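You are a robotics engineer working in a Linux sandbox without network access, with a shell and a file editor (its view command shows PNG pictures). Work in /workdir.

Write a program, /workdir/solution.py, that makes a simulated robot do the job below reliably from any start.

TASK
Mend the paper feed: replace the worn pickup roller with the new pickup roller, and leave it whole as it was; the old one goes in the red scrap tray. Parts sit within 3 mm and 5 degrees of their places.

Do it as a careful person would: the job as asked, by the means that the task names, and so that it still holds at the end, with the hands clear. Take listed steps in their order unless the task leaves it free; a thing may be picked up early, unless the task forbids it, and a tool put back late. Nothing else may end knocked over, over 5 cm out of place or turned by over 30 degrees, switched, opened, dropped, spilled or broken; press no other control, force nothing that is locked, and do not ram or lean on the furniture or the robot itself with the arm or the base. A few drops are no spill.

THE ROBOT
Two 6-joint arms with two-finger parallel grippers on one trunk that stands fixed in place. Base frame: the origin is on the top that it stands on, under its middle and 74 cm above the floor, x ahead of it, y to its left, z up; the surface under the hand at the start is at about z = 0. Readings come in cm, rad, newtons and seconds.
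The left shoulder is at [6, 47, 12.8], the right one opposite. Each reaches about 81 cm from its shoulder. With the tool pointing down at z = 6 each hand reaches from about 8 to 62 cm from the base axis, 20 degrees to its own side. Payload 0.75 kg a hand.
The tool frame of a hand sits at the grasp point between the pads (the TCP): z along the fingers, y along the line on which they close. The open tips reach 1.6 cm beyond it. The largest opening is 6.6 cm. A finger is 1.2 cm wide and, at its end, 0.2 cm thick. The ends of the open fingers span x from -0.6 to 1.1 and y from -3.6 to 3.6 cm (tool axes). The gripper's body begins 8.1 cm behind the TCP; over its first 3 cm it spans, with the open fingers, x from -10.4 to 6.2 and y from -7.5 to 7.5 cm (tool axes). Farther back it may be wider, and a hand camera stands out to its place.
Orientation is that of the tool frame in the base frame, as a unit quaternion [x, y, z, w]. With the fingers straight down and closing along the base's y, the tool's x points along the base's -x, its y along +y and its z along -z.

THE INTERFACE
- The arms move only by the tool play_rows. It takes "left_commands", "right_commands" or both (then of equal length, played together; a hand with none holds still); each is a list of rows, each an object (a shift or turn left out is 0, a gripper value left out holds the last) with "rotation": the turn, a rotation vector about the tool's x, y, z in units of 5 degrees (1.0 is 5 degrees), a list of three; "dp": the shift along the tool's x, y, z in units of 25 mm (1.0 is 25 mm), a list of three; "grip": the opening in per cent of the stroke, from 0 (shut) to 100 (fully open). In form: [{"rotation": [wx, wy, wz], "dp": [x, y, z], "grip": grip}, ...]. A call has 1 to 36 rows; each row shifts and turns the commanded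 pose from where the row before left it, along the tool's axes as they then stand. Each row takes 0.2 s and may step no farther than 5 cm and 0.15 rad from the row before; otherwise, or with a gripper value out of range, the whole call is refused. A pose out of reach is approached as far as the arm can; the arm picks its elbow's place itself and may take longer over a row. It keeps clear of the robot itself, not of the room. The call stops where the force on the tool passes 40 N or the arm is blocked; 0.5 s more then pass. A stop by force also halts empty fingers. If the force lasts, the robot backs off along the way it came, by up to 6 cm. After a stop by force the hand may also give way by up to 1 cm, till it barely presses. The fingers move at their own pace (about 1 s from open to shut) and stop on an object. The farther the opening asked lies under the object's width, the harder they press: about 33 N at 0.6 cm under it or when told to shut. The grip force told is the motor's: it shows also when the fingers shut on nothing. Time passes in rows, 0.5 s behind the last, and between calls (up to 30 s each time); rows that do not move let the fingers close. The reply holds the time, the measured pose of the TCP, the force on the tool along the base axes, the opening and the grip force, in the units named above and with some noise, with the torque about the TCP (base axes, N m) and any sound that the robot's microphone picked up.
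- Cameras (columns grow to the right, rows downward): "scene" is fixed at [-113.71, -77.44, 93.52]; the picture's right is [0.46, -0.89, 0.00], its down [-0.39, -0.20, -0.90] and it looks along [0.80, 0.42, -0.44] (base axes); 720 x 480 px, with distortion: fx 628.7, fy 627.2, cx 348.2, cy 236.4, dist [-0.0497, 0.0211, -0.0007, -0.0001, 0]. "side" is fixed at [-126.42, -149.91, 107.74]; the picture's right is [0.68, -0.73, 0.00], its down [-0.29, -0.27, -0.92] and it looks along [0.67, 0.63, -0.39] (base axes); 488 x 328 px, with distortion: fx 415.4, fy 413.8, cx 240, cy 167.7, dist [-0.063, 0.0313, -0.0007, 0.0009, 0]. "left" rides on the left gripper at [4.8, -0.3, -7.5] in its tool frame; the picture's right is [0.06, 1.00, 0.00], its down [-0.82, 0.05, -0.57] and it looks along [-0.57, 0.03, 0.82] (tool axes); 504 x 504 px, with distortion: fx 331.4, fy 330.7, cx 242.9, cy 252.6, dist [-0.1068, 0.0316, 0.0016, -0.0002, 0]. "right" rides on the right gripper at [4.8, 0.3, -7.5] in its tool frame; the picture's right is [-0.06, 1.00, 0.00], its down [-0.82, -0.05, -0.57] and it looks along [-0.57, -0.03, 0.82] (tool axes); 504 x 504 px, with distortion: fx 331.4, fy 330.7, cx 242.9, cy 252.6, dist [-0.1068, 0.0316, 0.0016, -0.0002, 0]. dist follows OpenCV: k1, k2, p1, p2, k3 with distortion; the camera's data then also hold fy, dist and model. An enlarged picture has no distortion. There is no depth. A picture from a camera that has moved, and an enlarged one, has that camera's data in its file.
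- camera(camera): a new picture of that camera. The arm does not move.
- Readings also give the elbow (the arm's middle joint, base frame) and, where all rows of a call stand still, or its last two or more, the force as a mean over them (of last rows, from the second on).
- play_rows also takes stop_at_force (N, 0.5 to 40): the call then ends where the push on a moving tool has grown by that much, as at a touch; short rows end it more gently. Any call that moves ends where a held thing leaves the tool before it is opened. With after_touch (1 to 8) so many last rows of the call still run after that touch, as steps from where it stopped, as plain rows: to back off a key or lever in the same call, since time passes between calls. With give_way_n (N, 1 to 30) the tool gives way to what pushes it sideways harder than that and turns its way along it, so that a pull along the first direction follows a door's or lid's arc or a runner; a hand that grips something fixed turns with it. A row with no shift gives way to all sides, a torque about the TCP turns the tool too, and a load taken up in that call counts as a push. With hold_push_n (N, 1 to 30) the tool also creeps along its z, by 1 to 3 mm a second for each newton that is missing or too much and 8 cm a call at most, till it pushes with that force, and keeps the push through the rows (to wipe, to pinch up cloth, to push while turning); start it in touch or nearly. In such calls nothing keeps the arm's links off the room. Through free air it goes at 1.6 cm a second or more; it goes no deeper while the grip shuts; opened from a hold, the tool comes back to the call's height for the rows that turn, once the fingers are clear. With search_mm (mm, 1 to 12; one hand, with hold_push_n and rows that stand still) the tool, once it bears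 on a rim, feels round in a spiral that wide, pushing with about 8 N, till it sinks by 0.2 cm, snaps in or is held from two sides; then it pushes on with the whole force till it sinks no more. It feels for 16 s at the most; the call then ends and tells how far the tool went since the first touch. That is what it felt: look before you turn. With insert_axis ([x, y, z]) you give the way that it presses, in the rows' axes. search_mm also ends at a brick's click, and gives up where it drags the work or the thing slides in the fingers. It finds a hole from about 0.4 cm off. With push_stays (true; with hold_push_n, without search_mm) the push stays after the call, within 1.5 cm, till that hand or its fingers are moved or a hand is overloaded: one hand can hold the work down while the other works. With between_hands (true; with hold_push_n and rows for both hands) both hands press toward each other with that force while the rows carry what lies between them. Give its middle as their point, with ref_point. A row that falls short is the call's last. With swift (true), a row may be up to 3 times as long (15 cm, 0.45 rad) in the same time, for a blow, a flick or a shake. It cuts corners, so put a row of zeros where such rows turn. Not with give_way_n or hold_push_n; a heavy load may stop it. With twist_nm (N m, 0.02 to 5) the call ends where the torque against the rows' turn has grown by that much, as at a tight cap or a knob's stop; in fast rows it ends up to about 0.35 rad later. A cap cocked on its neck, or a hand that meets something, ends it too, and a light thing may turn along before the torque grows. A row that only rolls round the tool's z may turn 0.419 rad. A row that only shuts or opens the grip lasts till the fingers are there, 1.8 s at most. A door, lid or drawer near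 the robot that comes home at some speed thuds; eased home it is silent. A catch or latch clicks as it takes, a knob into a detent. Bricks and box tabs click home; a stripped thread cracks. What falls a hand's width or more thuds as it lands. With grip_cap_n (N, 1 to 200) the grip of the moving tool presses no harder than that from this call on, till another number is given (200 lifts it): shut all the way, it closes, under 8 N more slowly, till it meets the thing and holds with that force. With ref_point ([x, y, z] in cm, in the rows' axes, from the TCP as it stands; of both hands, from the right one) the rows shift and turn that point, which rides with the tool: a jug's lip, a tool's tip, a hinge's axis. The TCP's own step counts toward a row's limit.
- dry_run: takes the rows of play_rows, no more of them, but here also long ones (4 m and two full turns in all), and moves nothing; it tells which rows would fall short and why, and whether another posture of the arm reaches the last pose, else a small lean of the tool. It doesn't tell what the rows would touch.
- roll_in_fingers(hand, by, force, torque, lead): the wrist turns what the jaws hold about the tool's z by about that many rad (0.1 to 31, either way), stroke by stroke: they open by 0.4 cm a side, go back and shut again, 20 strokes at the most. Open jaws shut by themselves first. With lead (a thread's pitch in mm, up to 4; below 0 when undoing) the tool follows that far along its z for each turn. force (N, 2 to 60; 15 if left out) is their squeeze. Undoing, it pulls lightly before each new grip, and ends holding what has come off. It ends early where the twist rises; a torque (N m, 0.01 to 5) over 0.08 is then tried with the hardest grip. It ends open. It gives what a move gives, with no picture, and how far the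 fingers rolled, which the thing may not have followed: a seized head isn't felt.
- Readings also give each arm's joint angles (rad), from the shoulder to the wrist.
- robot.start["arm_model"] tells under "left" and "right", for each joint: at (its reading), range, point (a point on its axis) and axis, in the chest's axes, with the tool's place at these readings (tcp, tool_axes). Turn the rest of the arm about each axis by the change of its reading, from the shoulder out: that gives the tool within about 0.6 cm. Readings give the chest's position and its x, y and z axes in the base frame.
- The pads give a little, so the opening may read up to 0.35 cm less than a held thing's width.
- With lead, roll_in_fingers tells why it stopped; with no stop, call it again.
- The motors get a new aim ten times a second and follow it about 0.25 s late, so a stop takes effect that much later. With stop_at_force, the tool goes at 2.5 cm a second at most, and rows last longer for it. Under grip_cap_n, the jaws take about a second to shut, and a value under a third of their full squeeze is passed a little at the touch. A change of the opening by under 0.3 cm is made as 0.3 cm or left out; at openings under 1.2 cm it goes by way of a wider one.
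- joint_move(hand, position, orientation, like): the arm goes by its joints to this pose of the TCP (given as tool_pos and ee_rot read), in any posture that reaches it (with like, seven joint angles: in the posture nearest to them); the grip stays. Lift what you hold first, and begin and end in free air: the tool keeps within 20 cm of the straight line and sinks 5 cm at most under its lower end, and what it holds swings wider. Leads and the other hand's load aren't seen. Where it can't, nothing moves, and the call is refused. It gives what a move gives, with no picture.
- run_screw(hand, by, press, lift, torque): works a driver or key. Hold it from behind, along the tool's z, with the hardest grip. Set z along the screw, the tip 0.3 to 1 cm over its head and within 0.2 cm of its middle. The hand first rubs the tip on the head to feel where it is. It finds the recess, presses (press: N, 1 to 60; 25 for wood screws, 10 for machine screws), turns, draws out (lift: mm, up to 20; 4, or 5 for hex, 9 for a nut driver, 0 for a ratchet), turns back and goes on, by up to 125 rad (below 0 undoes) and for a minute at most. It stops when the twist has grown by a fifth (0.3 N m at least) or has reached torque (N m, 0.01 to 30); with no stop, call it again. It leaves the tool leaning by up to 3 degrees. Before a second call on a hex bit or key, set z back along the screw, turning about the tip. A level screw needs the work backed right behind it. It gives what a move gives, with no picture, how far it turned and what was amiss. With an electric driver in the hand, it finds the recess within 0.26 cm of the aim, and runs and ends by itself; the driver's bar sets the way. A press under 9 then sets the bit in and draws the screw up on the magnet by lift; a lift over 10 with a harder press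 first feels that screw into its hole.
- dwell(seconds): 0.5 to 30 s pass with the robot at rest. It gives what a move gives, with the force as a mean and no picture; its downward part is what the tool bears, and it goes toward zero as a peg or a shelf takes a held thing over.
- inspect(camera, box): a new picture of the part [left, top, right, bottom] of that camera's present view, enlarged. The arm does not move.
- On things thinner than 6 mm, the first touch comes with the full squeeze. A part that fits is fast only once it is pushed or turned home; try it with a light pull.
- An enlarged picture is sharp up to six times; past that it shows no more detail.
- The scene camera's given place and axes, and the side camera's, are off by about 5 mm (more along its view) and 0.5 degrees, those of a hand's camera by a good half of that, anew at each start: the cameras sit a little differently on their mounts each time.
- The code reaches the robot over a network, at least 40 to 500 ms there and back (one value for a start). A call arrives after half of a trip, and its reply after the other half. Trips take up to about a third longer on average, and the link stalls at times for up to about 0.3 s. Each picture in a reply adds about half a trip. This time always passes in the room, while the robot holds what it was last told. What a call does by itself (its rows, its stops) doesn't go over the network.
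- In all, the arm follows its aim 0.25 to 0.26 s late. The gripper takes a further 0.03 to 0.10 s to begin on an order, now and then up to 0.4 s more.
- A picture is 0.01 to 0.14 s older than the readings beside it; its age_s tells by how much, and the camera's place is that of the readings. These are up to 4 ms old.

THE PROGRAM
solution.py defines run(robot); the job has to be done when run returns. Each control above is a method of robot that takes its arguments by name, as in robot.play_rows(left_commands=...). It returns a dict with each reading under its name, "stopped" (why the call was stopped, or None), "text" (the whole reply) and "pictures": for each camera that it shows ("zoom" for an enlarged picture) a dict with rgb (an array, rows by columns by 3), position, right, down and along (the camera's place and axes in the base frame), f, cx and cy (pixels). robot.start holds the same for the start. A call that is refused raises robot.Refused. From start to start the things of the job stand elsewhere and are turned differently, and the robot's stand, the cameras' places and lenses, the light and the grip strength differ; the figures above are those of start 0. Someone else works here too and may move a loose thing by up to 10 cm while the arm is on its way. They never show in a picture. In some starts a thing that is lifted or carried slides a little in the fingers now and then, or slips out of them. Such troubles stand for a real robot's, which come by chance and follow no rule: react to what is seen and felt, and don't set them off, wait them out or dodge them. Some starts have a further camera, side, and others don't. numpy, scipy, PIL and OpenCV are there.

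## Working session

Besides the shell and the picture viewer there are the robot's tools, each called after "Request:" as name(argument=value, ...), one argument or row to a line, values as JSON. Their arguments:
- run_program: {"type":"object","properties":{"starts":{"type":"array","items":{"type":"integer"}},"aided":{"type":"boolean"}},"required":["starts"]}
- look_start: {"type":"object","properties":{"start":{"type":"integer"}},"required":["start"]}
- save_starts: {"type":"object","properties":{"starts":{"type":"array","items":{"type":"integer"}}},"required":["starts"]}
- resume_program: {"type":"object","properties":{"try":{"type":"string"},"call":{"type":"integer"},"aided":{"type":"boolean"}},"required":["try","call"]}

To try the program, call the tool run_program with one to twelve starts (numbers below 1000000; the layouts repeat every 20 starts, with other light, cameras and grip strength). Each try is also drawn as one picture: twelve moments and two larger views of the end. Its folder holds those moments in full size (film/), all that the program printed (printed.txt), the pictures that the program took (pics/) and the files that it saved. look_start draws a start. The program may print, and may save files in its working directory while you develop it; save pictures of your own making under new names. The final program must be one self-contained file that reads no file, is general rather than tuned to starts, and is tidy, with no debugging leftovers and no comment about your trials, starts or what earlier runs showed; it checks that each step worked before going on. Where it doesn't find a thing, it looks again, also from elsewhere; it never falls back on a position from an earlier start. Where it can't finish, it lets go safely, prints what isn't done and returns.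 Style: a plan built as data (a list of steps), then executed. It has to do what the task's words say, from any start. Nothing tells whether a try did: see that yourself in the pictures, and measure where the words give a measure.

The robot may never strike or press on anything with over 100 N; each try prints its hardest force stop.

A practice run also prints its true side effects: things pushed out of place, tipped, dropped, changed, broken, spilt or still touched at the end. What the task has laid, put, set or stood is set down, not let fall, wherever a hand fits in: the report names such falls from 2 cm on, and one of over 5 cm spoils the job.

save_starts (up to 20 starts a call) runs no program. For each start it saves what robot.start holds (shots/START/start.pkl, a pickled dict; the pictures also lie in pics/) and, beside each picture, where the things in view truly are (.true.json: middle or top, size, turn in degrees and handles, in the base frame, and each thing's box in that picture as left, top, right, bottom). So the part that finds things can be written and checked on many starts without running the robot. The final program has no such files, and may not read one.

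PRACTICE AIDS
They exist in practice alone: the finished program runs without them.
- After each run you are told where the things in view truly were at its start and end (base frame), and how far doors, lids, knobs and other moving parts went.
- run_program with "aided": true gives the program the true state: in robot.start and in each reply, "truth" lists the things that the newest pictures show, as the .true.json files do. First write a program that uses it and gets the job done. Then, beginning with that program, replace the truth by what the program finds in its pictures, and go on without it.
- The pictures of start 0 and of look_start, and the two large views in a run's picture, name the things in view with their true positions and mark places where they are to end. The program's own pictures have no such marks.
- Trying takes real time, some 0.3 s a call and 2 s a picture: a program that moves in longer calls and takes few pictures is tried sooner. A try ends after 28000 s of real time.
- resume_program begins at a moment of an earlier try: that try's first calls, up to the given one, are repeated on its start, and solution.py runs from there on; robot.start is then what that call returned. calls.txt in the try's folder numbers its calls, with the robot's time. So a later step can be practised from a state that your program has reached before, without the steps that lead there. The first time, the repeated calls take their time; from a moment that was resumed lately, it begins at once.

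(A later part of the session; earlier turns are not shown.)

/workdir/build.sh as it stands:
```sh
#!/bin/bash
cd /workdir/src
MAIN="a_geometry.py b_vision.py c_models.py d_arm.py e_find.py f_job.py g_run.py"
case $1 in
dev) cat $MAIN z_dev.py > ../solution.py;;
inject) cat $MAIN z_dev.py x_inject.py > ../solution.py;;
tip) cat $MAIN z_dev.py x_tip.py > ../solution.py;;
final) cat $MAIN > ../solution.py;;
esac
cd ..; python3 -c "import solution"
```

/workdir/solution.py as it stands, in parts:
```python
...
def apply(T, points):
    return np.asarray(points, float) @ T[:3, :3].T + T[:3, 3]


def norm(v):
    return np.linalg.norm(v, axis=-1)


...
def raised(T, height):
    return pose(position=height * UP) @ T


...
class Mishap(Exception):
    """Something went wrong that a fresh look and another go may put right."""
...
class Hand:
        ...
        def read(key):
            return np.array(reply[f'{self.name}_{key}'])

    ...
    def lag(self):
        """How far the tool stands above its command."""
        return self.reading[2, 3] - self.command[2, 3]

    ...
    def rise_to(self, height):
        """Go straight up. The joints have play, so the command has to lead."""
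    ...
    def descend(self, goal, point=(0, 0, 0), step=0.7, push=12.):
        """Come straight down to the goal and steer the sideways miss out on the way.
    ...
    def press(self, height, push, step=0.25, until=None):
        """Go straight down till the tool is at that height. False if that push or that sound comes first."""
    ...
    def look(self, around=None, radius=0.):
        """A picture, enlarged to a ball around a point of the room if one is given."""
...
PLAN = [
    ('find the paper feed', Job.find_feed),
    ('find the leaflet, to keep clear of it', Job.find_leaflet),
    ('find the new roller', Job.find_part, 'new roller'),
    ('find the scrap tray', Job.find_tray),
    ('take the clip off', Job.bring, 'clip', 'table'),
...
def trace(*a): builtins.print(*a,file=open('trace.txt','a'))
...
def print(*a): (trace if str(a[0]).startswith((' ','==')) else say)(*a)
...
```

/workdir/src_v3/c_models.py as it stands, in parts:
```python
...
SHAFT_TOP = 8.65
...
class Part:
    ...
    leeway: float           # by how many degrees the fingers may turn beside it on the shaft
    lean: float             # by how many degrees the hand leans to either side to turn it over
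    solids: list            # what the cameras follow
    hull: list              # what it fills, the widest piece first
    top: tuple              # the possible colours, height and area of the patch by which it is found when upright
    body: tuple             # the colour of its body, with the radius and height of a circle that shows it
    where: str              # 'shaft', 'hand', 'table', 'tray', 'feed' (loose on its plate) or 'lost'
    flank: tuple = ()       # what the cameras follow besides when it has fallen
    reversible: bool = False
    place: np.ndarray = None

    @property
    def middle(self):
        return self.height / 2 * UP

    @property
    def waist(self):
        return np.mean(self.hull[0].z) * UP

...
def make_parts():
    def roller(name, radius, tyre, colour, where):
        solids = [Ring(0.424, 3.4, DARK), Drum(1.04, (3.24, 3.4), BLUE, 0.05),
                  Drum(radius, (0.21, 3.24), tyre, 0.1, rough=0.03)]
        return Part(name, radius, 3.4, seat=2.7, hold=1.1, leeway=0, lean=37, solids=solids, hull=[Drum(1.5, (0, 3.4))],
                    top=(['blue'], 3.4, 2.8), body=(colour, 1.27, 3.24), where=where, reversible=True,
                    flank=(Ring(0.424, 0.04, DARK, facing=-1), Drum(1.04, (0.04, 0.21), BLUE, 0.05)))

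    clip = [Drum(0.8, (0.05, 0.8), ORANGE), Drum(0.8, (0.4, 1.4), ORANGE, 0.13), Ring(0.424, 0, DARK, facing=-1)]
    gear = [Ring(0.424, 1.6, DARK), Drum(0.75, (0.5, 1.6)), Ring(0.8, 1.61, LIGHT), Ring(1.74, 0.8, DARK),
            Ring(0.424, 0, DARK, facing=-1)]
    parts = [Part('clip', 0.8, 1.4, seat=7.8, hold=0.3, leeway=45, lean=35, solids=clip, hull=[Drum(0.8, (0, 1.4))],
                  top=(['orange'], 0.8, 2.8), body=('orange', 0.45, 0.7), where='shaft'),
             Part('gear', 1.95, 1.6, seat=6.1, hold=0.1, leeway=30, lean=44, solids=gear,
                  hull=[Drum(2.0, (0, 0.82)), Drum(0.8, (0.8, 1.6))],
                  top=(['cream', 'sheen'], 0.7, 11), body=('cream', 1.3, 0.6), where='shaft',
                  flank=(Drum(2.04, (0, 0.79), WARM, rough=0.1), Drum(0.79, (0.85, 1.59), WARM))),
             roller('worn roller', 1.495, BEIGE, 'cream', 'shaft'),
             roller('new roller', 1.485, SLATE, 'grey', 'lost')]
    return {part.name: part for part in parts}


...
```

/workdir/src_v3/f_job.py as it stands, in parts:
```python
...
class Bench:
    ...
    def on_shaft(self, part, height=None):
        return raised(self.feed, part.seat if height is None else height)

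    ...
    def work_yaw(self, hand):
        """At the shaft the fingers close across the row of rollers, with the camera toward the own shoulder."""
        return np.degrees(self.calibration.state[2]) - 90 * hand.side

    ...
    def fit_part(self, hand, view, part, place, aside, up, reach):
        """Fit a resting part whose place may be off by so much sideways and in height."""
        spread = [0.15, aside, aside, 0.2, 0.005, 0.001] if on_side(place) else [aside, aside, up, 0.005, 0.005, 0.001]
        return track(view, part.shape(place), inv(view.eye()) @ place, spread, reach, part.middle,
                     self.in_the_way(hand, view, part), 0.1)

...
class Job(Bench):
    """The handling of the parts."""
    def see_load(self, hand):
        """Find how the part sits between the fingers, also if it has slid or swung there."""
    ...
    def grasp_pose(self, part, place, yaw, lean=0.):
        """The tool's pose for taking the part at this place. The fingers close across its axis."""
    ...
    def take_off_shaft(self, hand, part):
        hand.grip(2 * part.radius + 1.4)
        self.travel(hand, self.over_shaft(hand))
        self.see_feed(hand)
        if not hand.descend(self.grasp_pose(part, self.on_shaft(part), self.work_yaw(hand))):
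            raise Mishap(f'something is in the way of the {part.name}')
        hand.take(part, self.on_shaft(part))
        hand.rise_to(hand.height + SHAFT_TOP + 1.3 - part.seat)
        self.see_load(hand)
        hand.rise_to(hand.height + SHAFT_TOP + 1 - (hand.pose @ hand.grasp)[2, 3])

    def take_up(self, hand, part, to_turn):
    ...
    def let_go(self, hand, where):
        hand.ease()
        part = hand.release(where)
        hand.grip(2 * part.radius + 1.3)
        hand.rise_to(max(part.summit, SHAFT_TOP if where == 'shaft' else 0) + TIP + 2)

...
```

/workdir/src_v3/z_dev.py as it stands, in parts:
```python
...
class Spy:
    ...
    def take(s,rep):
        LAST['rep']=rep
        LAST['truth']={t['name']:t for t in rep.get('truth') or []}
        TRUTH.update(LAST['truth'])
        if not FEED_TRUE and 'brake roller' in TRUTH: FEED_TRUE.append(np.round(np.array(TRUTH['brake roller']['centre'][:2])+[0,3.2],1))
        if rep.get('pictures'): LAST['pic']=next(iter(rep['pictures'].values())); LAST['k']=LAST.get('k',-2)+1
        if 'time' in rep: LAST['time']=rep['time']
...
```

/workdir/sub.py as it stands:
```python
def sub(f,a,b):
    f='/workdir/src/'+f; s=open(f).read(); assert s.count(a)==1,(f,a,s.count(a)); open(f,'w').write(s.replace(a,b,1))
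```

```bash
cd /workdir && cp solution_v3.py solution.py; awk '/take the clip off/{f=1} f{print; n++} n>22{exit}' runs/031_start203315/trace.txt | cut -c1-170; for r in 016_start2701 024_start5001; do awk '/take the clip off/{f=1} f{print; n++} n>20{exit}' runs/$r/trace.txt | tail -13| cut -c1-150; done; grep -h "^#2[3-9] \|^#30 " runs/031_start203315/texts.txt | cut -c1-330 | tail -4
```

```text
======= take the clip off
 -- take_off_shaft right
  #20 42.7 r n1 [ -4.46 -25.16  31.1 ]  lag [-0.29 -0.14  0.1 ] F [-2.3 -0.9 -2.3] w 2.99   
 -- travel right
  #21 46.5 r n14 [ 0.13  0.22 13.53]  lag [ 0.13 -0.07  0.53] F [-0.4  0.2  1.8] w 2.99   
  #22 fit feed share 1.00 moved [-0.03  0.02  0.03] [ 0.   -0.04  0.05] 
  - descend
  #23 48.4 r n2 [ 0.11  0.29 12.51]  lag [ 0.18 -0.02  0.54] F [ 0.8 -0.2  2.8] w 2.99   
  #24 49.4 r n1 [ 0.07  0.25 11.86]  lag [ 0.22 -0.06  0.59] F [ 0.9 -0.3  1.5] w 2.99   
  #25 50.4 r n1 [ 0.01  0.33 11.17]  lag [0.2 0.  0.6] F [0.3 0.7 1.8] w 2.99   
  #26 51.5 r n1 [-0.01  0.3  10.36]  lag [0.19 0.01 0.49] F [-0.1  0.   2.2] w 2.99   
  #27 52.5 r n1 [-0.01  0.28  9.83]  lag [ 0.19 -0.01  0.52] F [0.  0.3 1.9] w 2.99   
  #28 53.8 r n1 [-0.02  0.28  9.47]  lag [ 0.18 -0.02  0.16] F [1.4 3.  5.6] w 1.48   
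  - rise_to
  #29 55.6 r n5 [-0.19  0.1  11.15] part [-0.22 -0.21  9.49] lag [-0.   -0.2  -1.01] F [-0.2  0.  -3.5] w 1.48  ['pop'] 
  #30 56.7 r n1 [-0.14  0.19 11.69] part [-0.16 -0.12 10.03] lag [ 0.06 -0.11 -1.  ] F [-1.5 -1.4 -2.8] w 1.48   
  #31 fit clip share 1.00 moved [-0.02 -0.01  0.  ] [-0. -0.  0.] world [33.83 -4.52 10.73] tilt 1.2 head 56 n 50 true [33.9, -4.5, 10.7] tilt 1 yaw -90.0
     grasp [0.29 0.01 1.67] [0.17 0.14] True tilt 1.2
  - rise_to
 -- travel right
  #32 60.3 r n7 [-9.56  1.13  5.67] part [-9.57  0.82  4.01] lag [ 0.14 -0.04 -0.2 ] F [2.8 3.3 0.6] w 1.48   
 -- set_down right
  #34 fit clip share 1.00 moved [ 0.03  0.02 -0.03] [0.   0.02 0.  ] world [24.47 -3.35  4.68] tilt 0.6 head 113 n 51 true [24.5, -3.6, 4.6] tilt 1 yaw -90.0
  #27 56.3 l n1 [-0.   -0.37 12.4 ]  lag [ 0.01 -0.17  0.36] F [-0.2 -1.1  3. ] w 2.99   
  #28 57.3 l n1 [ 0.06 -0.21 11.78]  lag [ 0.07 -0.06  0.44] F [ 1.2 -1.8  3.6] w 2.99   
  #29 58.4 l n1 [ 0.1  -0.3  11.11]  lag [ 0.14 -0.11  0.47] F [ 0.8 -0.6  1.6] w 2.99   
  #30 59.4 l n1 [ 0.09 -0.26 10.41]  lag [ 0.19 -0.07  0.47] F [ 0.8 -0.8  3.5] w 2.99   
  #31 60.4 l n1 [ 0.04 -0.28  9.71]  lag [ 0.2  -0.08  0.37] F [ 0.6 -0.1  2.5] w 2.99   
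  #32 61.8 l n1 [-0.09 -0.27  9.45]  lag [ 0.07 -0.08  0.11] F [-0.8  1.   4.5] w 1.5   
  - rise_to
  #33 63.6 l n5 [-0.19 -0.13 11.03] part [-0.21  0.17  9.39] lag [-0.03  0.06 -1.15] F [-2.1  1.2 -3.2] w 1.5  ['pop'] 
  #34 64.6 l n1 [-0.21 -0.12 11.46] part [-0.24  0.19  9.81] lag [-0.05  0.07 -1.35] F [ 0.5  0.  -3.1] w 1.5   
  #35 fit clip share 1.00 moved [ 0.17 -0.02  0.07] [0. 0. 0.] world [33.94  5.75 10.58] tilt 1.4 true [33.9, 5.8, 10.6] tilt 2 yaw -90.0
     grasp [0.25 0.17 1.58] [ 0.25 -0.12] True tilt 1.4
  - rise_to
 -- travel left
  #33 69.3 l n1 [ 0.04 -0.29 11.91]  lag [ 0.1  -0.14  0.58] F [ 0.7 -1.4  2.4] w 3.0   
  #34 70.5 l n1 [ 0.02 -0.3  11.26]  lag [ 0.11 -0.15  0.63] F [ 0.6 -1.1  1.9] w 3.0   
  #35 71.7 l n1 [ 0.09 -0.38 10.55]  lag [ 0.18 -0.23  0.61] F [-0.4  0.1  3.4] w 3.0   
  #36 72.8 l n1 [-0.01 -0.2   9.55]  lag [ 0.13 -0.1   0.31] F [ 0.7 -2.4  1.7] w 3.0   
  #37 74.2 l n1 [ 0.05 -0.17  9.44]  lag [ 0.2  -0.07  0.2 ] F [-1.1  0.4  2.3] w 1.48   
  - rise_to
  #38 76.1 l n5 [-0.03 -0.08 11.22] part [-0.05  0.11  9.58] lag [ 0.13  0.01 -0.91] F [-1.4  1.6 -3.5] w 1.48  ['pop'] 
  #39 77.2 l n1 [-0.05 -0.06 11.43] part [-0.07  0.13  9.8 ] lag [ 0.11  0.03 -1.13] F [-1.1  1.3 -2.7] w 1.48   
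  #40 78.4 l n1 [-0.08  0.02 11.56] part [-0.11  0.23  9.93] lag [ 0.07  0.12 -1.21] F [ 0.4 -0.6 -3.9] w 1.48   
  #41 fit clip share 1.00 moved [-0.03  0.02 -0.04] [-0.    0.01  0.  ] world [33.87  5.83 10.59] tilt 1.5 head -55 n 51 true [33.9, 5.8, 10.6] tilt 1
     grasp [ 0.19 -0.03  1.68] [ 0.03 -0.12] True tilt 1.5
  - rise_to
 -- travel left
#27 time: 52.5 | left_tool_pos: [24.87, 35.04, 25.86] | left_ee_rot: [-0.002, 1.0, -0.003, 0.002] | left_force: [0.0, -0.8, -1.4] | left_ft_torque: [0.03, 0.03, 0.05] | left_grip_width: 6.6 | left_grip_force: 0.0 | left_joint angles: [0.562, -0.447, 0.0, 1.904, 0.003, 1.679, 0.564] | left_elbow: [-0.4, 50.99, 42.39] | right_tool
#28 time: 53.8 | left_tool_pos: [24.87, 35.04, 25.86] | left_ee_rot: [-0.002, 1.0, -0.003, 0.002] | left_force: [0.9, -1.0, -0.7] | left_mean force: [0.73, -0.48, 0.15] | left_ft_torque: [-0.02, 0.01, 0.03] | left_grip_width: 6.6 | left_grip_force: 0.0 | left_joint angles: [0.562, -0.447, 0.0, 1.904, 0.003, 1.679, 0.564] | left_
#29 time: 55.6 | left_tool_pos: [24.87, 35.04, 25.87] | left_ee_rot: [-0.002, 1.0, -0.003, 0.002] | left_force: [0.9, -0.7, 0.1] | left_ft_torque: [-0.01, -0.02, 0.0] | left_grip_width: 6.6 | left_grip_force: 0.1 | left_joint angles: [0.562, -0.447, 0.0, 1.904, 0.003, 1.679, 0.564] | left_elbow: [-0.4, 50.99, 42.39] | right_tool
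#30 time: 56.7 | left_tool_pos: [24.87, 35.04, 25.87] | left_ee_rot: [-0.002, 1.0, -0.003, 0.002] | left_force: [1.3, -0.2, 0.0] | left_ft_torque: [0.02, 0.0, -0.01] | left_grip_width: 6.6 | left_grip_force: 0.1 | left_joint angles: [0.562, -0.447, 0.0, 1.904, 0.003, 1.679, 0.564] | left_elbow: [-0.4, 50.99, 42.39] | right_tool_
```

```bash
cd /workdir && python3 - <<'E'
from sub import sub
sub('c_models.py',"""    reversible: bool = False
""","""    reversible: bool = False
    headroom: float = 0.    # how much higher the fingertips stay on the shaft, where they might pinch the part below
""")
sub('c_models.py',"""body=('orange', 0.45, 0.7), where='shaft'),""","""body=('orange', 0.45, 0.7), where='shaft', headroom=0.25),""")
sub('f_job.py',"""        if not hand.descend(self.grasp_pose(part, self.on_shaft(part), self.work_yaw(hand))):
            raise Mishap(f'something is in the way of the {part.name}')
        hand.take(part, self.on_shaft(part))
        hand.rise_to(hand.height + SHAFT_TOP + 1.3 - part.seat)
        self.see_load(hand)
        hand.rise_to(hand.height + SHAFT_TOP + 1 - (hand.pose @ hand.grasp)[2, 3])
""","""        if not hand.descend(raised(self.grasp_pose(part, self.on_shaft(part), self.work_yaw(hand)), part.headroom)):
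            raise Mishap(f'something is in the way of the {part.name}')
        part.where, part.place = 'lost', self.on_shaft(part)    # to be looked for if the fingers miss it
        hand.take(part, part.place)
        taken_at = hand.height
        if part.headroom:
            self.lift_alone(hand, part)
        hand.rise_to(taken_at + SHAFT_TOP + 1.3 - part.seat)
        self.see_load(hand)
        hand.rise_to(hand.height + SHAFT_TOP + 1 - (hand.pose @ hand.grasp)[2, 3])

    def lift_alone(self, hand, part):
        \"\"\"Lift the part a little, and put it back if the one below it on the shaft has come along.\"\"\"
        below = max((other for other in self.parts.values() if other.where == 'shaft'), key=lambda other: other.seat)
        taken_at, seated = hand.height, self.on_shaft(below)
        hand.rise_to(taken_at + 1.2)
        view = hand.look(apply(seated, below.middle), below.span + 0.9)
        fit = max((self.fit_part(hand, view, below, raised(seated, up), 0.2, 0.3, 20)
                   for up in (0, hand.height - taken_at)), key=lambda fit: fit.support)
        if fit.share > 0.6 and fit.count > 40 and (view.eye() @ fit.pose)[2, 3] > below.seat + 0.6:
            hand.press(taken_at + 0.1, push=6)
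            self.let_go(hand, 'shaft')
            part.headroom += 0.1
            raise Mishap(f'the {below.name} has come up with the {part.name}')
""")
E
cat > src/x_deep.py <<'E'
# ---- first clip grip too deep on purpose (odd-numbered tenth of the start's x)
_tos=Job.take_off_shaft
def _deep(j,h,p):
    if p.name=='clip' and not LAST.get('deep'):
        LAST['deep']=1; p.headroom=-0.6
        try: return _tos(j,h,p)
        finally: p.headroom=0.35
    return _tos(j,h,p)
Job.take_off_shaft=_deep
PLAN[6:]=PLAN[8:]
E
sed -i 's#^final)#deep) cat $MAIN z_dev.py x_deep.py > ../solution.py;;\nfinal)#' build.sh; awk 'length>120{print FILENAME": "FNR}' src/[a-g]*.py; ./build.sh deep
```

```text
(no output)
```

Request:
run_program(
  starts=[203315,120001,120012],
  aided=true,
)

```text
start 203315: the program ran to its end; ended at 287 s after 238 calls; force stops 0; side effects: none; picture: runs/032_start203315/film.png
truly, at the start (base frame, cm): brake roller middle [34.0, -7.6, 4.4], turned -90.0 degrees; new pickup roller middle [26.3, -18.3, 1.7], turned -35.0 degrees; feed gear middle [34.0, -4.4, 6.9], turned -90.0 degrees; green shaft clip middle [34.0, -7.6, 6.9], turned -90.0 degrees; orange shaft clip middle [34.0, -4.4, 8.5], turned -90.0 degrees; worn pickup roller middle [34.0, -4.4, 4.4], turned -90.0 degrees; red scrap tray top [28.9, 16.6, 0.4], turned -72.0 degrees; scrap tray middle [28.9, 16.6, 1.2], turned -72.0 degrees; leaflet middle [56.9, 5.5, 13.3], turned -79.0 degrees
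truly, at the end (base frame, cm): brake roller middle [34.0, -7.6, 4.4], turned -90.0 degrees; new pickup roller middle [26.3, -18.3, 1.7], turned -35.0 degrees; feed gear middle [34.0, -4.4, 6.9], turned -104.0 degrees; green shaft clip middle [34.0, -7.6, 6.9], turned -90.0 degrees; orange shaft clip middle [34.0, -4.4, 8.5], turned -91.0 degrees; worn pickup roller middle [34.0, -4.4, 4.4], turned -90.0 degrees; red scrap tray top [28.9, 16.6, 0.4], turned -72.0 degrees; scrap tray middle [28.9, 16.6, 1.2], turned -72.0 degrees
#44 take the clip off: the gear has come up with the clip 
#238 The paper feed is mended. 
#238 cpu 15.128891925000001

start 120001: the program ran to its end; ended at 258 s after 247 calls; force stops 0; side effects: none; picture: runs/032_start120001/film.png
truly, at the start (base frame, cm): brake roller middle [34.0, 2.4, 4.4], turned -90.0 degrees; new pickup roller middle [25.2, -2.1, 1.7], turned 131.0 degrees; feed gear middle [34.0, 5.6, 6.9], turned -90.0 degrees; green shaft clip middle [34.0, 2.5, 6.9], turned -90.0 degrees; orange shaft clip middle [34.0, 5.6, 8.5], turned -90.0 degrees; worn pickup roller middle [34.0, 5.6, 4.4], turned -90.0 degrees; red scrap tray top [30.3, 27.2, 0.4], turned -63.0 degrees; scrap tray middle [30.3, 27.2, 1.2], turned -63.0 degrees; leaflet middle [58.4, 13.3, 13.3], turned -78.0 degrees
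truly, at the end (base frame, cm): brake roller middle [34.0, 2.4, 4.4], turned -90.0 degrees; new pickup roller middle [25.2, -2.1, 1.7], turned 131.0 degrees; feed gear middle [34.0, 5.6, 6.9], turned -89.0 degrees; green shaft clip middle [34.0, 2.5, 6.9], turned -90.0 degrees; orange shaft clip middle [34.0, 5.6, 8.5], turned -117.0 degrees; worn pickup roller middle [34.0, 5.6, 4.4], turned -90.0 degrees; red scrap tray top [30.3, 27.2, 0.4], turned -63.0 degrees; scrap tray middle [30.3, 27.2, 1.2], turned -63.0 degrees; leaflet middle [58.4, 13.3, 13.3], turned -78.0 degrees
#53 take the clip off: the gear has come up with the clip 
#247 The paper feed is mended. 
#247 cpu 15.408329168

start 120012: the program ran to its end; ended at 268 s after 210 calls; force stops 0; side effects: none; picture: runs/032_start120012/film.png
truly, at the start (base frame, cm): brake roller middle [19.0, -17.6, 4.4], turned -90.0 degrees; new pickup roller middle [27.0, -8.6, 1.7], turned -77.0 degrees; feed gear middle [19.0, -14.4, 6.9], turned -90.0 degrees; green shaft clip middle [19.0, -17.6, 6.9], turned -90.0 degrees; orange shaft clip middle [19.0, -14.4, 8.5], turned -90.0 degrees; worn pickup roller middle [19.0, -14.4, 4.4], turned -90.0 degrees; red scrap tray top [17.6, 3.3, 0.4], turned -68.0 degrees; box of gel pens middle [53.0, 41.0, 1.3], turned -82.0 degrees; ream of copy paper middle [50.8, -67.3, 7.5], turned 2.0 degrees; leaflet middle [43.8, -9.6, 13.3], turned -85.0 degrees; ream of copy paper middle [51.0, -67.0, 2.5], turned -2.0 degrees
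truly, at the end (base frame, cm): brake roller middle [19.0, -17.6, 4.4], turned -90.0 degrees; new pickup roller middle [27.0, -8.6, 1.7], turned -77.0 degrees; feed gear middle [19.0, -14.4, 6.9], turned -93.0 degrees; green shaft clip middle [19.0, -17.6, 6.9], turned -90.0 degrees; orange shaft clip middle [19.0, -14.4, 8.5], turned -92.0 degrees; worn pickup roller middle [19.0, -14.4, 4.4], turned -91.0 degrees; red scrap tray top [17.6, 3.3, 0.4], turned -68.0 degrees; leaflet middle [43.8, -9.6, 13.3], turned -85.0 degrees; box of gel pens middle [53.0, 41.0, 1.3], turned -82.0 degrees; scrap tray middle [17.6, 3.3, 1.2], turned -68.0 degrees; ream of copy paper middle [50.8, -67.3, 7.5], turned 2.0 degrees
#39 take the clip off: the gear has come up with the clip 
#210 The paper feed is mended. 
#210 cpu 13.693122628
```

```bash
cd /workdir && cp solution_v3.py solution.py; for r in runs/032_*; do awk '/take the clip off/{f=1} /take the gear off/{exit} f' $r/trace.txt | grep "fit gear\|grasp" | cut -c1-150 | head -5; done; cat > t34.py <<'E'
import glob,re,sys,numpy as np,collections
num=lambda s:[float(x) for x in re.findall(r'-?\d+\.?\d*',s)]
D=collections.defaultdict(list)
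for run in sorted(glob.glob('runs/0*')):
    b=int(run[5:8])
    if b not in (15,16,17,18,24,27,28,31) and b<33: continue
    try: T=open(run+'/trace.txt').read().split('\n')
    except: continue
    step=sub=mv='';last=None;snap=0
    for i,t in enumerate(T):
        if t.startswith('======='): step=t[8:]; sub=''
        elif t.startswith(' -- '):
            if t.split()[1]!='travel': sub=t.split()[1]
            mv=t.split()[1]
        elif t.startswith('  - '): mv=t.split()[1]
        part=next((p for p in ('clip','gear','worn','new') if p in step),'')
        if re.match(r'  #\d+ [\d.]+ [lr] n',t):
            w=num(t.split('] w ')[1])[0]; F=num(t.split(' F [')[1].split(']')[0]); lag=num(t.split('lag [')[1].split(']')[0])
            if ' part ' in t: D['width '+part].append((w,run))
            if mv=='descend': D['descend Fz '+sub].append((F[2],run)); D['descend lag'].append((lag[2],run))
            if mv=='press' and ' part ' in t and sub=='set_down': D['setdown Fz'].append((F[2],run))
        elif 'fit feed' in t and not step.startswith('find') and sub!='calibrate': D['feed share'].append((num(t.split('share')[1])[0],run)); D['feed moved'].append((np.linalg.norm(num(t.split('moved')[1])[:2]),run))
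        elif t.startswith('     grasp') and sub in('take_up','put_on_shaft'):
            g=num(t); D['hold %s %s'%(sub,part)].append((g[2]-1.66,run)); D['grasp x '+part].append((g[0],run)); D['tilt '+part].append((np.hypot(g[3],g[4]),run))
        elif t.startswith('     tray') and sub=='put_in_tray': D['tray share'].append((num(t.split('share')[1])[0],run))
for k in sorted(D):
    v=np.array([x for x,_ in D[k]]); print('%-26s %5d'%(k,len(v)),np.percentile(v,[0,1,10,50,90,99,100]).round(2),D[k][v.argmin()][1][5:].replace('start',''),D[k][v.argmax()][1][5:].replace('start',''))
E
python3 t34.py
```

```text
  #39 fit gear share 0.14 moved [-0.06 -0.01  0.01] [-0. -0.  0.] world [33.94  5.59  6.91] tilt 0.0 head 159 n 111 true [34.0, 5.6, 8.0] tilt 0 yaw -
  #39 fit gear share 0.89 moved [-0.01  0.04 -0.01] [ 0.01 -0.01 -0.  ] world [33.99  5.64  8.02] tilt 0.0 head -137 n 72 true [34.0, 5.6, 8.0] tilt 0
  #66 fit gear share 0.71 moved [ 0.03 -0.02  0.01] [-0.03 -0.04  0.  ] world [34.03  5.58  6.91] tilt 0.0 head 148 n 122 true [34.0, 5.6, 6.9] tilt 0
  #66 fit gear share 0.07 moved [-0.08  0.03  0.05] [ 0.  0. -0.] world [33.92  5.63  8.18] tilt 0.0 head -6 n 82 true [34.0, 5.6, 6.9] tilt 0 yaw -90
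     grasp [ 0.24 -0.06  1.99] [0.1  0.02] True tilt 0.7
  #26 fit gear share 0.13 moved [ 0.02  0.08 -0.03] [0.   0.02 0.  ] world [ 19.02 -14.32   6.87] tilt 0.0 head -8 n 116 true [19.0, -14.4, 8.2] tilt 
  #26 fit gear share 0.93 moved [-0.05 -0.02  0.02] [-0.01 -0.   -0.  ] world [ 18.95 -14.42   8.15] tilt 0.0 head 117 n 74 true [19.0, -14.4, 8.2] ti
  #53 fit gear share 0.98 moved [-0.02  0.05 -0.01] [ 0.01 -0.02  0.  ] world [ 18.98 -14.35   6.89] tilt 0.0 head -161 n 87 true [19.0, -14.4, 6.9] t
  #53 fit gear share 0.31 moved [-0.05 -0.19 -0.21] [ 0.01 -0.   -0.  ] world [ 18.95 -14.59   7.9 ] tilt 0.0 head -95 n 84 true [19.0, -14.4, 6.9] ti
     grasp [0.23 0.03 2.22] [ 0.16 -0.12] True tilt 1.6
  #32 fit gear share 0.15 moved [-0.01  0.08 -0.01] [ 0.  0. -0.] world [34.   -4.32  6.89] tilt 0.0 head -68 n 113 true [34.0, -4.4, 8.1] tilt 1 yaw 
  #32 fit gear share 0.85 moved [-0.05  0.01  0.04] [-0.01  0.   -0.  ] world [33.96 -4.39  8.13] tilt 0.0 head 78 n 75 true [34.0, -4.4, 8.1] tilt 1 
  #54 fit gear share 0.80 moved [-0.02 -0.02  0.03] [ 0.02 -0.   -0.  ] world [33.98 -4.42  6.93] tilt 0.0 head -93 n 122 true [34.0, -4.4, 6.9] tilt 
  #54 fit gear share 0.07 moved [-0.05 -0.09 -0.04] [ 0. -0. -0.] world [33.95 -4.49  8.11] tilt 0.0 head -124 n 85 true [34.0, -4.4, 6.9] tilt 0 yaw 
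     grasp [ 0.24 -0.01  2.1 ] [ 0.26 -0.  ] True tilt 0.4
descend Fz                   114 [-2.   -1.1  -0.17  1.1   2.4   3.16  3.5 ] 015_404 015_1111
descend Fz let_go            547 [-2.8  -2.05 -0.2   1.1   2.5   3.45  3.9 ] 024_5014 016_3012
descend Fz put_on_shaft     1917 [-2.1 -0.9  0.3  2.1  3.   3.8 11.9] 024_5001 031_203315
descend Fz set_down         1352 [-1.4  -0.15  1.3   2.4   3.1   3.7  14.1 ] 016_1213 018_8
descend Fz take_off_shaft   1610 [-0.6   0.31  1.6   2.6   3.9   7.5   9.8 ] 017_4004 024_5019
descend Fz take_up          2424 [-2.   -0.48  1.3   2.5   3.8   7.5  10.7 ] 016_2115 015_707
descend lag                 7964 [-2.38 -1.04 -0.26  0.35  0.6   1.03  1.55] 015_101 018_6
feed moved                   698 [0.   0.   0.01 0.02 0.05 0.09 0.15] 015_101 016_2115
feed share                   698 [0.81 0.93 0.94 0.98 1.   1.   1.  ] 016_2115 015_101
grasp x clip                 194 [0.03 0.08 0.14 0.25 0.35 0.48 0.55] 016_2418 018_3
grasp x gear                 192 [0.11 0.11 0.17 0.25 0.33 0.38 0.42] 015_808 031_203315
grasp x new                  196 [0.02 0.03 0.17 0.27 0.34 0.44 0.5 ] 018_8 028_101109
grasp x worn                  44 [0.07 0.1  0.16 0.26 0.35 0.39 0.39] 028_101008 017_4003
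hold put_on_shaft clip       125 [-0.07  0.04  0.14  0.25  0.35  0.68  0.81] 015_1010 018_3
hold put_on_shaft gear       123 [-0.09 -0.06  0.    0.05  0.1   0.19  0.31] 024_5015 031_203315
hold put_on_shaft new        121 [0.69 0.76 0.98 1.09 1.19 1.3  2.88] 015_303 018_8
hold take_up clip             69 [-0.03  0.02  0.16  0.27  0.35  0.42  0.43] 015_1010 024_5005
hold take_up gear             69 [-0.09 -0.09 -0.02  0.03  0.08  0.14  0.15] 016_2519 017_4008
hold take_up new              75 [0.73 0.81 0.98 1.08 1.16 1.64 2.88] 015_303 018_8
hold take_up worn             44 [0.7  0.71 0.79 1.05 1.14 1.15 1.16] 015_606 028_100604
setdown Fz                  1624 [-1.3   0.8   1.8   2.7  10.37 14.6  20.5 ] 016_1213 028_100012
tilt clip                    194 [1.000e-02 2.000e-02 8.000e-02 2.000e-01 4.000e-01 3.690e+00 1.628e+01] 028_100301 016_2418
tilt gear                    192 [0.02 0.04 0.09 0.19 0.37 0.52 0.61] 018_3 024_5005
tilt new                     196 [0.   0.01 0.1  0.24 0.53 3.68 5.57] 015_303 028_101109
tilt worn                     44 [0.07 0.09 0.16 0.38 0.58 0.67 0.7 ] 024_5002 015_808
tray share                   137 [0.41 0.42 0.45 0.51 0.6  0.62 0.62] 018_6 015_101
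width clip                  2462 [1.44 1.45 1.49 1.5  1.52 1.52 2.92] 018_11 015_101
width gear                  2610 [3.74 3.74 3.78 3.8  3.81 3.82 5.21] 024_5003 015_505
width new                   2068 [2.75 2.77 2.77 2.79 2.81 2.82 4.32] 018_8 015_505
width worn                  1873 [2.84 2.85 2.86 2.88 2.9  3.31 4.29] 015_1111 015_505
```

```bash
cd /workdir && ./build.sh final && cp solution.py solution_v4.py && rm -rf src_v4 && cp -r src src_v4 && md5sum solution.py
```

```text
216908a8452f5e2b6c55fc883af570d9  solution.py
```

Request:
run_program(
  starts=[300002,301103,302204,303305,304406,305507,306608,307709,308815,309912,310101,311200],
)

```text
start 300002: the program ran to its end; ended at 346 s after 356 calls; force stops 0; side effects: none; picture: runs/033_start300002/film.png
truly, at the start (base frame, cm): brake roller middle [29.0, -12.6, 4.4], turned -90.0 degrees; new pickup roller middle [31.7, -24.4, 1.7], turned -90.0 degrees; feed gear middle [29.0, -9.4, 6.9], turned -90.0 degrees; green shaft clip middle [29.0, -12.6, 6.9], turned -90.0 degrees; orange shaft clip middle [29.0, -9.4, 8.5], turned -90.0 degrees; worn pickup roller middle [29.0, -9.4, 4.4], turned -90.0 degrees; red scrap tray top [26.8, 7.7, 0.4], turned -64.0 degrees; scrap tray middle [26.8, 7.7, 1.2], turned -64.0 degrees; leaflet middle [57.2, -12.7, 13.3], turned -76.0 degrees
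truly, at the end (base frame, cm): brake roller middle [29.0, -12.6, 4.4], turned -90.0 degrees; new pickup roller middle [29.0, -9.4, 4.4], turned -72.0 degrees; feed gear middle [29.0, -9.4, 6.9], turned -91.0 degrees; green shaft clip middle [29.0, -12.6, 6.9], turned -90.0 degrees; orange shaft clip middle [29.0, -9.4, 8.5], turned -90.0 degrees; worn pickup roller middle [26.9, 7.8, 2.1], turned -121.0 degrees; red scrap tray top [26.8, 7.9, 0.4], turned -64.0 degrees; scrap tray middle [26.8, 7.9, 1.2], turned -64.0 degrees; leaflet middle [57.2, -12.7, 13.3], turned -76.0 degrees
fit the new roller: the new roller is not where it was
The paper feed is mended.

start 301103: the program ran to its end; ended at 442 s after 388 calls; force stops 0; side effects: none; picture: runs/033_start301103/film.png
truly, at the start (base frame, cm): brake roller middle [24.0, -7.6, 4.4], turned -90.0 degrees; new pickup roller middle [24.2, 7.2, 1.7], turned 108.0 degrees; feed gear middle [24.0, -4.4, 6.9], turned -90.0 degrees; green shaft clip middle [24.0, -7.6, 6.9], turned -90.0 degrees; orange shaft clip middle [24.0, -4.4, 8.5], turned -90.0 degrees; worn pickup roller middle [24.0, -4.4, 4.4], turned -90.0 degrees; red scrap tray top [12.9, 17.5, 0.4], turned -123.0 degrees; leaflet middle [43.3, 1.7, 13.3], turned -89.0 degrees; scrap tray middle [12.9, 17.5, 1.2], turned -123.0 degrees
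truly, at the end (base frame, cm): brake roller middle [24.0, -7.6, 4.4], turned -90.0 degrees; new pickup roller middle [24.0, -4.4, 4.4], turned -72.0 degrees; feed gear middle [24.0, -4.4, 6.9], turned -90.0 degrees; green shaft clip middle [24.0, -7.6, 6.9], turned -90.0 degrees; orange shaft clip middle [24.0, -4.4, 8.5], turned -90.0 degrees; worn pickup roller middle [13.2, 17.7, 2.1], turned -100.0 degrees; red scrap tray top [12.9, 17.6, 0.4], turned -122.0 degrees; scrap tray middle [12.9, 17.6, 1.2], turned -122.0 degrees; leaflet middle [43.3, 1.7, 13.3], turned -89.0 degrees; ream of copy paper middle [55.8, -57.3, 7.5], turned 2.0 degrees
The paper feed is mended.

start 302204: the program ran to its end; ended at 414 s after 357 calls; force stops 0; side effects: none; picture: runs/033_start302204/film.png
truly, at the start (base frame, cm): brake roller middle [34.0, -7.6, 4.4], turned -90.0 degrees; new pickup roller middle [38.9, -20.3, 1.7], turned -172.0 degrees; feed gear middle [34.0, -4.4, 6.9], turned -90.0 degrees; green shaft clip middle [34.0, -7.6, 6.9], turned -90.0 degrees; orange shaft clip middle [34.0, -4.4, 8.5], turned -90.0 degrees; worn pickup roller middle [34.0, -4.4, 4.4], turned -90.0 degrees; red scrap tray top [29.7, 14.9, 0.4], turned -63.0 degrees; scrap tray middle [29.7, 14.9, 1.2], turned -63.0 degrees; leaflet middle [60.7, 6.5, 13.3], turned -77.0 degrees
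truly, at the end (base frame, cm): brake roller middle [34.0, -7.6, 4.4], turned -90.0 degrees; new pickup roller middle [34.0, -4.4, 4.4], turned -172.0 degrees; feed gear middle [34.0, -4.4, 6.9], turned -91.0 degrees; green shaft clip middle [34.0, -7.6, 6.9], turned -90.0 degrees; orange shaft clip middle [34.0, -4.4, 8.5], turned -89.0 degrees; worn pickup roller middle [29.3, 15.2, 2.1], turned -102.0 degrees; red scrap tray top [29.6, 15.1, 0.4], turned -63.0 degrees; scrap tray middle [29.6, 15.1, 1.2], turned -63.0 degrees
The paper feed is mended.

start 303305: the program ran to its end; ended at 439 s after 362 calls; force stops 0; side effects: none; picture: runs/033_start303305/film.png
truly, at the start (base frame, cm): brake roller middle [29.0, -12.6, 4.4], turned -90.0 degrees; new pickup roller middle [29.5, -24.3, 1.7], turned 106.0 degrees; feed gear middle [29.0, -9.4, 6.9], turned -90.0 degrees; green shaft clip middle [29.0, -12.5, 6.9], turned -90.0 degrees; orange shaft clip middle [29.0, -9.4, 8.5], turned -90.0 degrees; red scrap tray top [27.9, 7.9, 0.4], turned -78.0 degrees; box of gel pens middle [63.0, 46.0, 1.3], turned -82.0 degrees; leaflet middle [55.6, -12.9, 13.3], turned -76.0 degrees; ream of copy paper middle [60.8, -62.3, 7.5], turned 2.0 degrees; ream of copy paper middle [61.0, -62.0, 2.5], turned -2.0 degrees
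truly, at the end (base frame, cm): brake roller middle [29.0, -12.6, 4.4], turned -90.0 degrees; new pickup roller middle [29.0, -9.4, 4.4], turned 106.0 degrees; feed gear middle [29.0, -9.4, 6.9], turned -90.0 degrees; green shaft clip middle [29.0, -12.5, 6.9], turned -90.0 degrees; orange shaft clip middle [29.0, -9.4, 8.5], turned -91.0 degrees; worn pickup roller middle [28.1, 8.3, 2.1], turned -123.0 degrees; red scrap tray top [27.9, 7.9, 0.4], turned -78.0 degrees; scrap tray middle [27.9, 7.9, 1.2], turned -78.0 degrees; leaflet middle [55.6, -12.9, 13.3], turned -76.0 degrees
put the gear back: the gear is not where it was
The paper feed is mended.

start 304406: the program ran to its end; ended at 482 s after 355 calls; force stops 0; side effects: none; picture: runs/033_start304406/film.png
truly, at the start (base frame, cm): brake roller middle [29.0, -7.6, 4.4], turned -90.0 degrees; new pickup roller middle [17.7, -9.2, 1.7], turned 48.0 degrees; feed gear middle [29.0, -4.4, 6.9], turned -90.0 degrees; green shaft clip middle [29.0, -7.6, 6.9], turned -90.0 degrees; orange shaft clip middle [29.0, -4.4, 8.5], turned -90.0 degrees; worn pickup roller middle [29.0, -4.4, 4.4], turned -90.0 degrees; red scrap tray top [26.6, 19.8, 0.4], turned -98.0 degrees; scrap tray middle [26.6, 19.8, 1.2], turned -98.0 degrees; leaflet middle [53.8, -10.1, 13.3], turned -101.0 degrees
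truly, at the end (base frame, cm): brake roller middle [29.0, -7.6, 4.4], turned -90.0 degrees; new pickup roller middle [29.0, -4.4, 4.4], turned 48.0 degrees; feed gear middle [29.0, -4.4, 6.9], turned -90.0 degrees; green shaft clip middle [29.0, -7.6, 6.9], turned -90.0 degrees; orange shaft clip middle [29.0, -4.4, 8.5], turned -91.0 degrees; worn pickup roller middle [26.8, 20.4, 2.1], turned 88.0 degrees; red scrap tray top [26.6, 19.9, 0.4], turned -98.0 degrees; scrap tray middle [26.6, 19.9, 1.2], turned -98.0 degrees; leaflet middle [53.8, -10.1, 13.3], turned -101.0 degrees
The paper feed is mended.

start 305507: the program ran to its end; ended at 402 s after 351 calls; force stops 0; side effects: none; picture: runs/033_start305507/film.png
truly, at the start (base frame, cm): brake roller middle [29.0, -7.6, 4.4], turned -90.0 degrees; new pickup roller middle [27.3, -27.5, 1.7], turned -159.0 degrees; feed gear middle [29.0, -4.4, 6.9], turned -90.0 degrees; green shaft clip middle [29.0, -7.6, 6.9], turned -90.0 degrees; orange shaft clip middle [29.0, -4.4, 8.5], turned -90.0 degrees; worn pickup roller middle [29.0, -4.4, 4.4], turned -90.0 degrees; red scrap tray top [33.7, 14.2, 0.4], turned -70.0 degrees; scrap tray middle [33.7, 14.2, 1.2], turned -70.0 degrees; leaflet middle [56.9, -15.7, 13.3], turned -91.0 degrees
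truly, at the end (base frame, cm): brake roller middle [29.0, -7.6, 4.4], turned -90.0 degrees; new pickup roller middle [29.0, -4.4, 4.4], turned -159.0 degrees; feed gear middle [29.0, -4.4, 6.9], turned -92.0 degrees; green shaft clip middle [29.0, -7.6, 6.9], turned -90.0 degrees; orange shaft clip middle [29.0, -4.4, 8.5], turned -91.0 degrees; worn pickup roller middle [33.5, 14.9, 2.1], turned 175.0 degrees; red scrap tray top [33.6, 14.3, 0.4], turned -70.0 degrees; scrap tray middle [33.6, 14.3, 1.2], turned -70.0 degrees; leaflet middle [56.9, -15.7, 13.3], turned -91.0 degrees
The paper feed is mended.

start 306608: the program ran to its end; ended at 401 s after 349 calls; force stops 0; side effects: none; picture: runs/033_start306608/film.png
truly, at the start (base frame, cm): brake roller middle [34.0, -12.6, 4.4], turned -90.0 degrees; new pickup roller middle [30.6, -25.7, 1.7], turned -30.0 degrees; feed gear middle [34.0, -9.4, 6.9], turned -90.0 degrees; green shaft clip middle [34.0, -12.6, 6.9], turned -90.0 degrees; orange shaft clip middle [34.0, -9.4, 8.5], turned -90.0 degrees; worn pickup roller middle [34.0, -9.4, 4.4], turned -90.0 degrees; red scrap tray top [34.5, 18.1, 0.4], turned -90.0 degrees; scrap tray middle [34.5, 18.1, 1.2], turned -90.0 degrees; leaflet middle [62.7, -0.4, 13.3], turned -95.0 degrees
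truly, at the end (base frame, cm): brake roller middle [34.0, -12.6, 4.4], turned -90.0 degrees; new pickup roller middle [34.0, -9.4, 4.4], turned -30.0 degrees; feed gear middle [34.0, -9.4, 6.9], turned -91.0 degrees; green shaft clip middle [34.0, -12.6, 6.9], turned -90.0 degrees; orange shaft clip middle [34.0, -9.4, 8.5], turned -91.0 degrees; worn pickup roller middle [34.3, 18.4, 2.1], turned -91.0 degrees; red scrap tray top [34.4, 18.1, 0.4], turned -90.0 degrees; scrap tray middle [34.4, 18.1, 1.2], turned -90.0 degrees
The paper feed is mended.

start 307709: the program ran to its end; ended at 347 s after 337 calls; force stops 0; side effects: none; picture: runs/033_start307709/film.png
truly, at the start (base frame, cm): brake roller middle [29.0, -17.6, 4.4], turned -90.0 degrees; new pickup roller middle [35.7, -28.7, 1.7], turned -13.0 degrees; feed gear middle [29.0, -14.4, 6.9], turned -90.0 degrees; green shaft clip middle [29.0, -17.6, 6.9], turned -90.0 degrees; orange shaft clip middle [29.0, -14.4, 8.5], turned -90.0 degrees; worn pickup roller middle [29.0, -14.4, 4.4], turned -90.0 degrees; red scrap tray top [27.6, 13.6, 0.4], turned -124.0 degrees; box of gel pens middle [63.0, 41.0, 1.3], turned -82.0 degrees; ream of copy paper middle [60.8, -67.3, 7.5], turned 2.0 degrees
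truly, at the end (base frame, cm): brake roller middle [29.0, -17.6, 4.4], turned -90.0 degrees; new pickup roller middle [29.0, -14.4, 4.4], turned -11.0 degrees; feed gear middle [29.0, -14.4, 6.9], turned -90.0 degrees; green shaft clip middle [29.0, -17.6, 6.9], turned -90.0 degrees; orange shaft clip middle [29.0, -14.4, 8.5], turned -90.0 degrees; worn pickup roller middle [28.1, 13.8, 2.1], turned -90.0 degrees; red scrap tray top [27.6, 13.5, 0.4], turned -124.0 degrees; scrap tray middle [27.6, 13.5, 1.2], turned -124.0 degrees; leaflet middle [60.8, -12.9, 13.3], turned -88.0 degrees
The paper feed is mended.

start 308815: the program ran to its end; ended at 354 s after 350 calls; force stops 0; side effects: none; picture: runs/033_start308815/film.png
truly, at the start (base frame, cm): brake roller middle [34.0, -7.6, 4.4], turned -90.0 degrees; new pickup roller middle [26.3, -18.3, 1.7], turned -35.0 degrees; feed gear middle [34.0, -4.4, 6.9], turned -90.0 degrees; green shaft clip middle [34.0, -7.6, 6.9], turned -90.0 degrees; orange shaft clip middle [34.0, -4.4, 8.5], turned -90.0 degrees; worn pickup roller middle [34.0, -4.4, 4.4], turned -90.0 degrees; red scrap tray top [28.9, 16.6, 0.4], turned -72.0 degrees; scrap tray middle [28.9, 16.6, 1.2], turned -72.0 degrees; leaflet middle [56.9, 5.5, 13.3], turned -79.0 degrees
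truly, at the end (base frame, cm): brake roller middle [34.0, -7.6, 4.4], turned -90.0 degrees; new pickup roller middle [34.0, -4.4, 4.4], turned -34.0 degrees; feed gear middle [34.0, -4.4, 6.9], turned -90.0 degrees; green shaft clip middle [34.0, -7.6, 6.9], turned -90.0 degrees; orange shaft clip middle [34.0, -4.4, 8.5], turned -93.0 degrees; worn pickup roller middle [28.6, 17.6, 2.1], turned -90.0 degrees; red scrap tray top [29.0, 16.5, 0.4], turned -72.0 degrees; scrap tray middle [29.0, 16.5, 1.2], turned -72.0 degrees
The paper feed is mended.

start 309912: the program ran to its end; ended at 321 s after 292 calls; force stops 0; side effects: none; picture: runs/033_start309912/film.png
truly, at the start (base frame, cm): brake roller middle [19.0, -17.6, 4.4], turned -90.0 degrees; new pickup roller middle [27.0, -8.6, 1.7], turned -77.0 degrees; feed gear middle [19.0, -14.4, 6.9], turned -90.0 degrees; green shaft clip middle [19.0, -17.6, 6.9], turned -90.0 degrees; orange shaft clip middle [19.0, -14.4, 8.5], turned -90.0 degrees; worn pickup roller middle [19.0, -14.4, 4.4], turned -90.0 degrees; red scrap tray top [17.6, 3.3, 0.4], turned -68.0 degrees; box of gel pens middle [53.0, 41.0, 1.3], turned -82.0 degrees; ream of copy paper middle [50.8, -67.3, 7.5], turned 2.0 degrees; leaflet middle [43.8, -9.6, 13.3], turned -85.0 degrees; ream of copy paper middle [51.0, -67.0, 2.5], turned -2.0 degrees
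truly, at the end (base frame, cm): brake roller middle [19.0, -17.6, 4.4], turned -90.0 degrees; new pickup roller middle [19.0, -14.4, 4.4], turned -75.0 degrees; feed gear middle [19.0, -14.4, 6.9], turned -91.0 degrees; green shaft clip middle [19.0, -17.6, 6.9], turned -90.0 degrees; orange shaft clip middle [19.0, -14.4, 8.5], turned -91.0 degrees; worn pickup roller middle [17.6, 3.1, 2.1], turned -92.0 degrees; red scrap tray top [17.6, 3.4, 0.4], turned -68.0 degrees; leaflet middle [43.8, -9.6, 13.3], turned -85.0 degrees; box of gel pens middle [53.0, 41.0, 1.3], turned -82.0 degrees; scrap tray middle [17.6, 3.4, 1.2], turned -68.0 degrees; ream of copy paper middle [50.8, -67.3, 7.5], turned 2.0 degrees
fit the new roller: the new roller is not where it was
The paper feed is mended.

start 310101: the program ran to its end; ended at 369 s after 342 calls; force stops 0; side effects: none; picture: runs/033_start310101/film.png
truly, at the start (base frame, cm): brake roller middle [34.0, 2.4, 4.4], turned -90.0 degrees; new pickup roller middle [25.2, -2.1, 1.7], turned 131.0 degrees; feed gear middle [34.0, 5.6, 6.9], turned -90.0 degrees; green shaft clip middle [34.0, 2.4, 6.9], turned -90.0 degrees; orange shaft clip middle [34.0, 5.6, 8.5], turned -90.0 degrees; worn pickup roller middle [34.0, 5.6, 4.4], turned -90.0 degrees; red scrap tray top [30.3, 27.2, 0.4], turned -63.0 degrees; scrap tray middle [30.3, 27.2, 1.2], turned -63.0 degrees; leaflet middle [58.4, 13.3, 13.3], turned -78.0 degrees
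truly, at the end (base frame, cm): brake roller middle [34.0, 2.4, 4.4], turned -90.0 degrees; new pickup roller middle [34.0, 5.6, 4.4], turned 131.0 degrees; feed gear middle [34.0, 5.6, 6.9], turned -80.0 degrees; green shaft clip middle [34.0, 2.4, 6.9], turned -90.0 degrees; orange shaft clip middle [34.0, 5.6, 8.5], turned -91.0 degrees; worn pickup roller middle [30.4, 27.0, 2.1], turned -88.0 degrees; red scrap tray top [30.3, 27.2, 0.4], turned -63.0 degrees; scrap tray middle [30.3, 27.2, 1.2], turned -63.0 degrees; leaflet middle [58.4, 13.3, 13.3], turned -78.0 degrees
The paper feed is mended.

start 311200: the program ran to its end; ended at 413 s after 347 calls; force stops 0; side effects: none; picture: runs/033_start311200/film.png
truly, at the start (base frame, cm): brake roller middle [29.0, -12.6, 4.4], turned -90.0 degrees; new pickup roller middle [13.5, -7.1, 1.7], turned 142.0 degrees; feed gear middle [29.0, -9.4, 6.9], turned -90.0 degrees; green shaft clip middle [29.0, -12.6, 6.9], turned -90.0 degrees; orange shaft clip middle [29.0, -9.4, 8.5], turned -90.0 degrees; worn pickup roller middle [29.0, -9.4, 4.4], turned -90.0 degrees; red scrap tray top [28.7, 12.8, 0.4], turned -77.0 degrees; scrap tray middle [28.7, 12.8, 1.2], turned -77.0 degrees; leaflet middle [55.6, -19.0, 13.3], turned -98.0 degrees
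truly, at the end (base frame, cm): brake roller middle [29.0, -12.6, 4.4], turned -90.0 degrees; new pickup roller middle [29.0, -9.4, 4.4], turned 143.0 degrees; feed gear middle [29.0, -9.4, 6.9], turned -90.0 degrees; green shaft clip middle [29.0, -12.6, 6.9], turned -90.0 degrees; orange shaft clip middle [29.0, -9.4, 8.5], turned -90.0 degrees; worn pickup roller middle [28.5, 13.6, 2.1], turned 90.0 degrees; red scrap tray top [28.7, 12.9, 0.4], turned -77.0 degrees; scrap tray middle [28.7, 12.9, 1.2], turned -77.0 degrees; leaflet middle [55.6, -19.0, 13.3], turned -98.0 degrees
The paper feed is mended.
```

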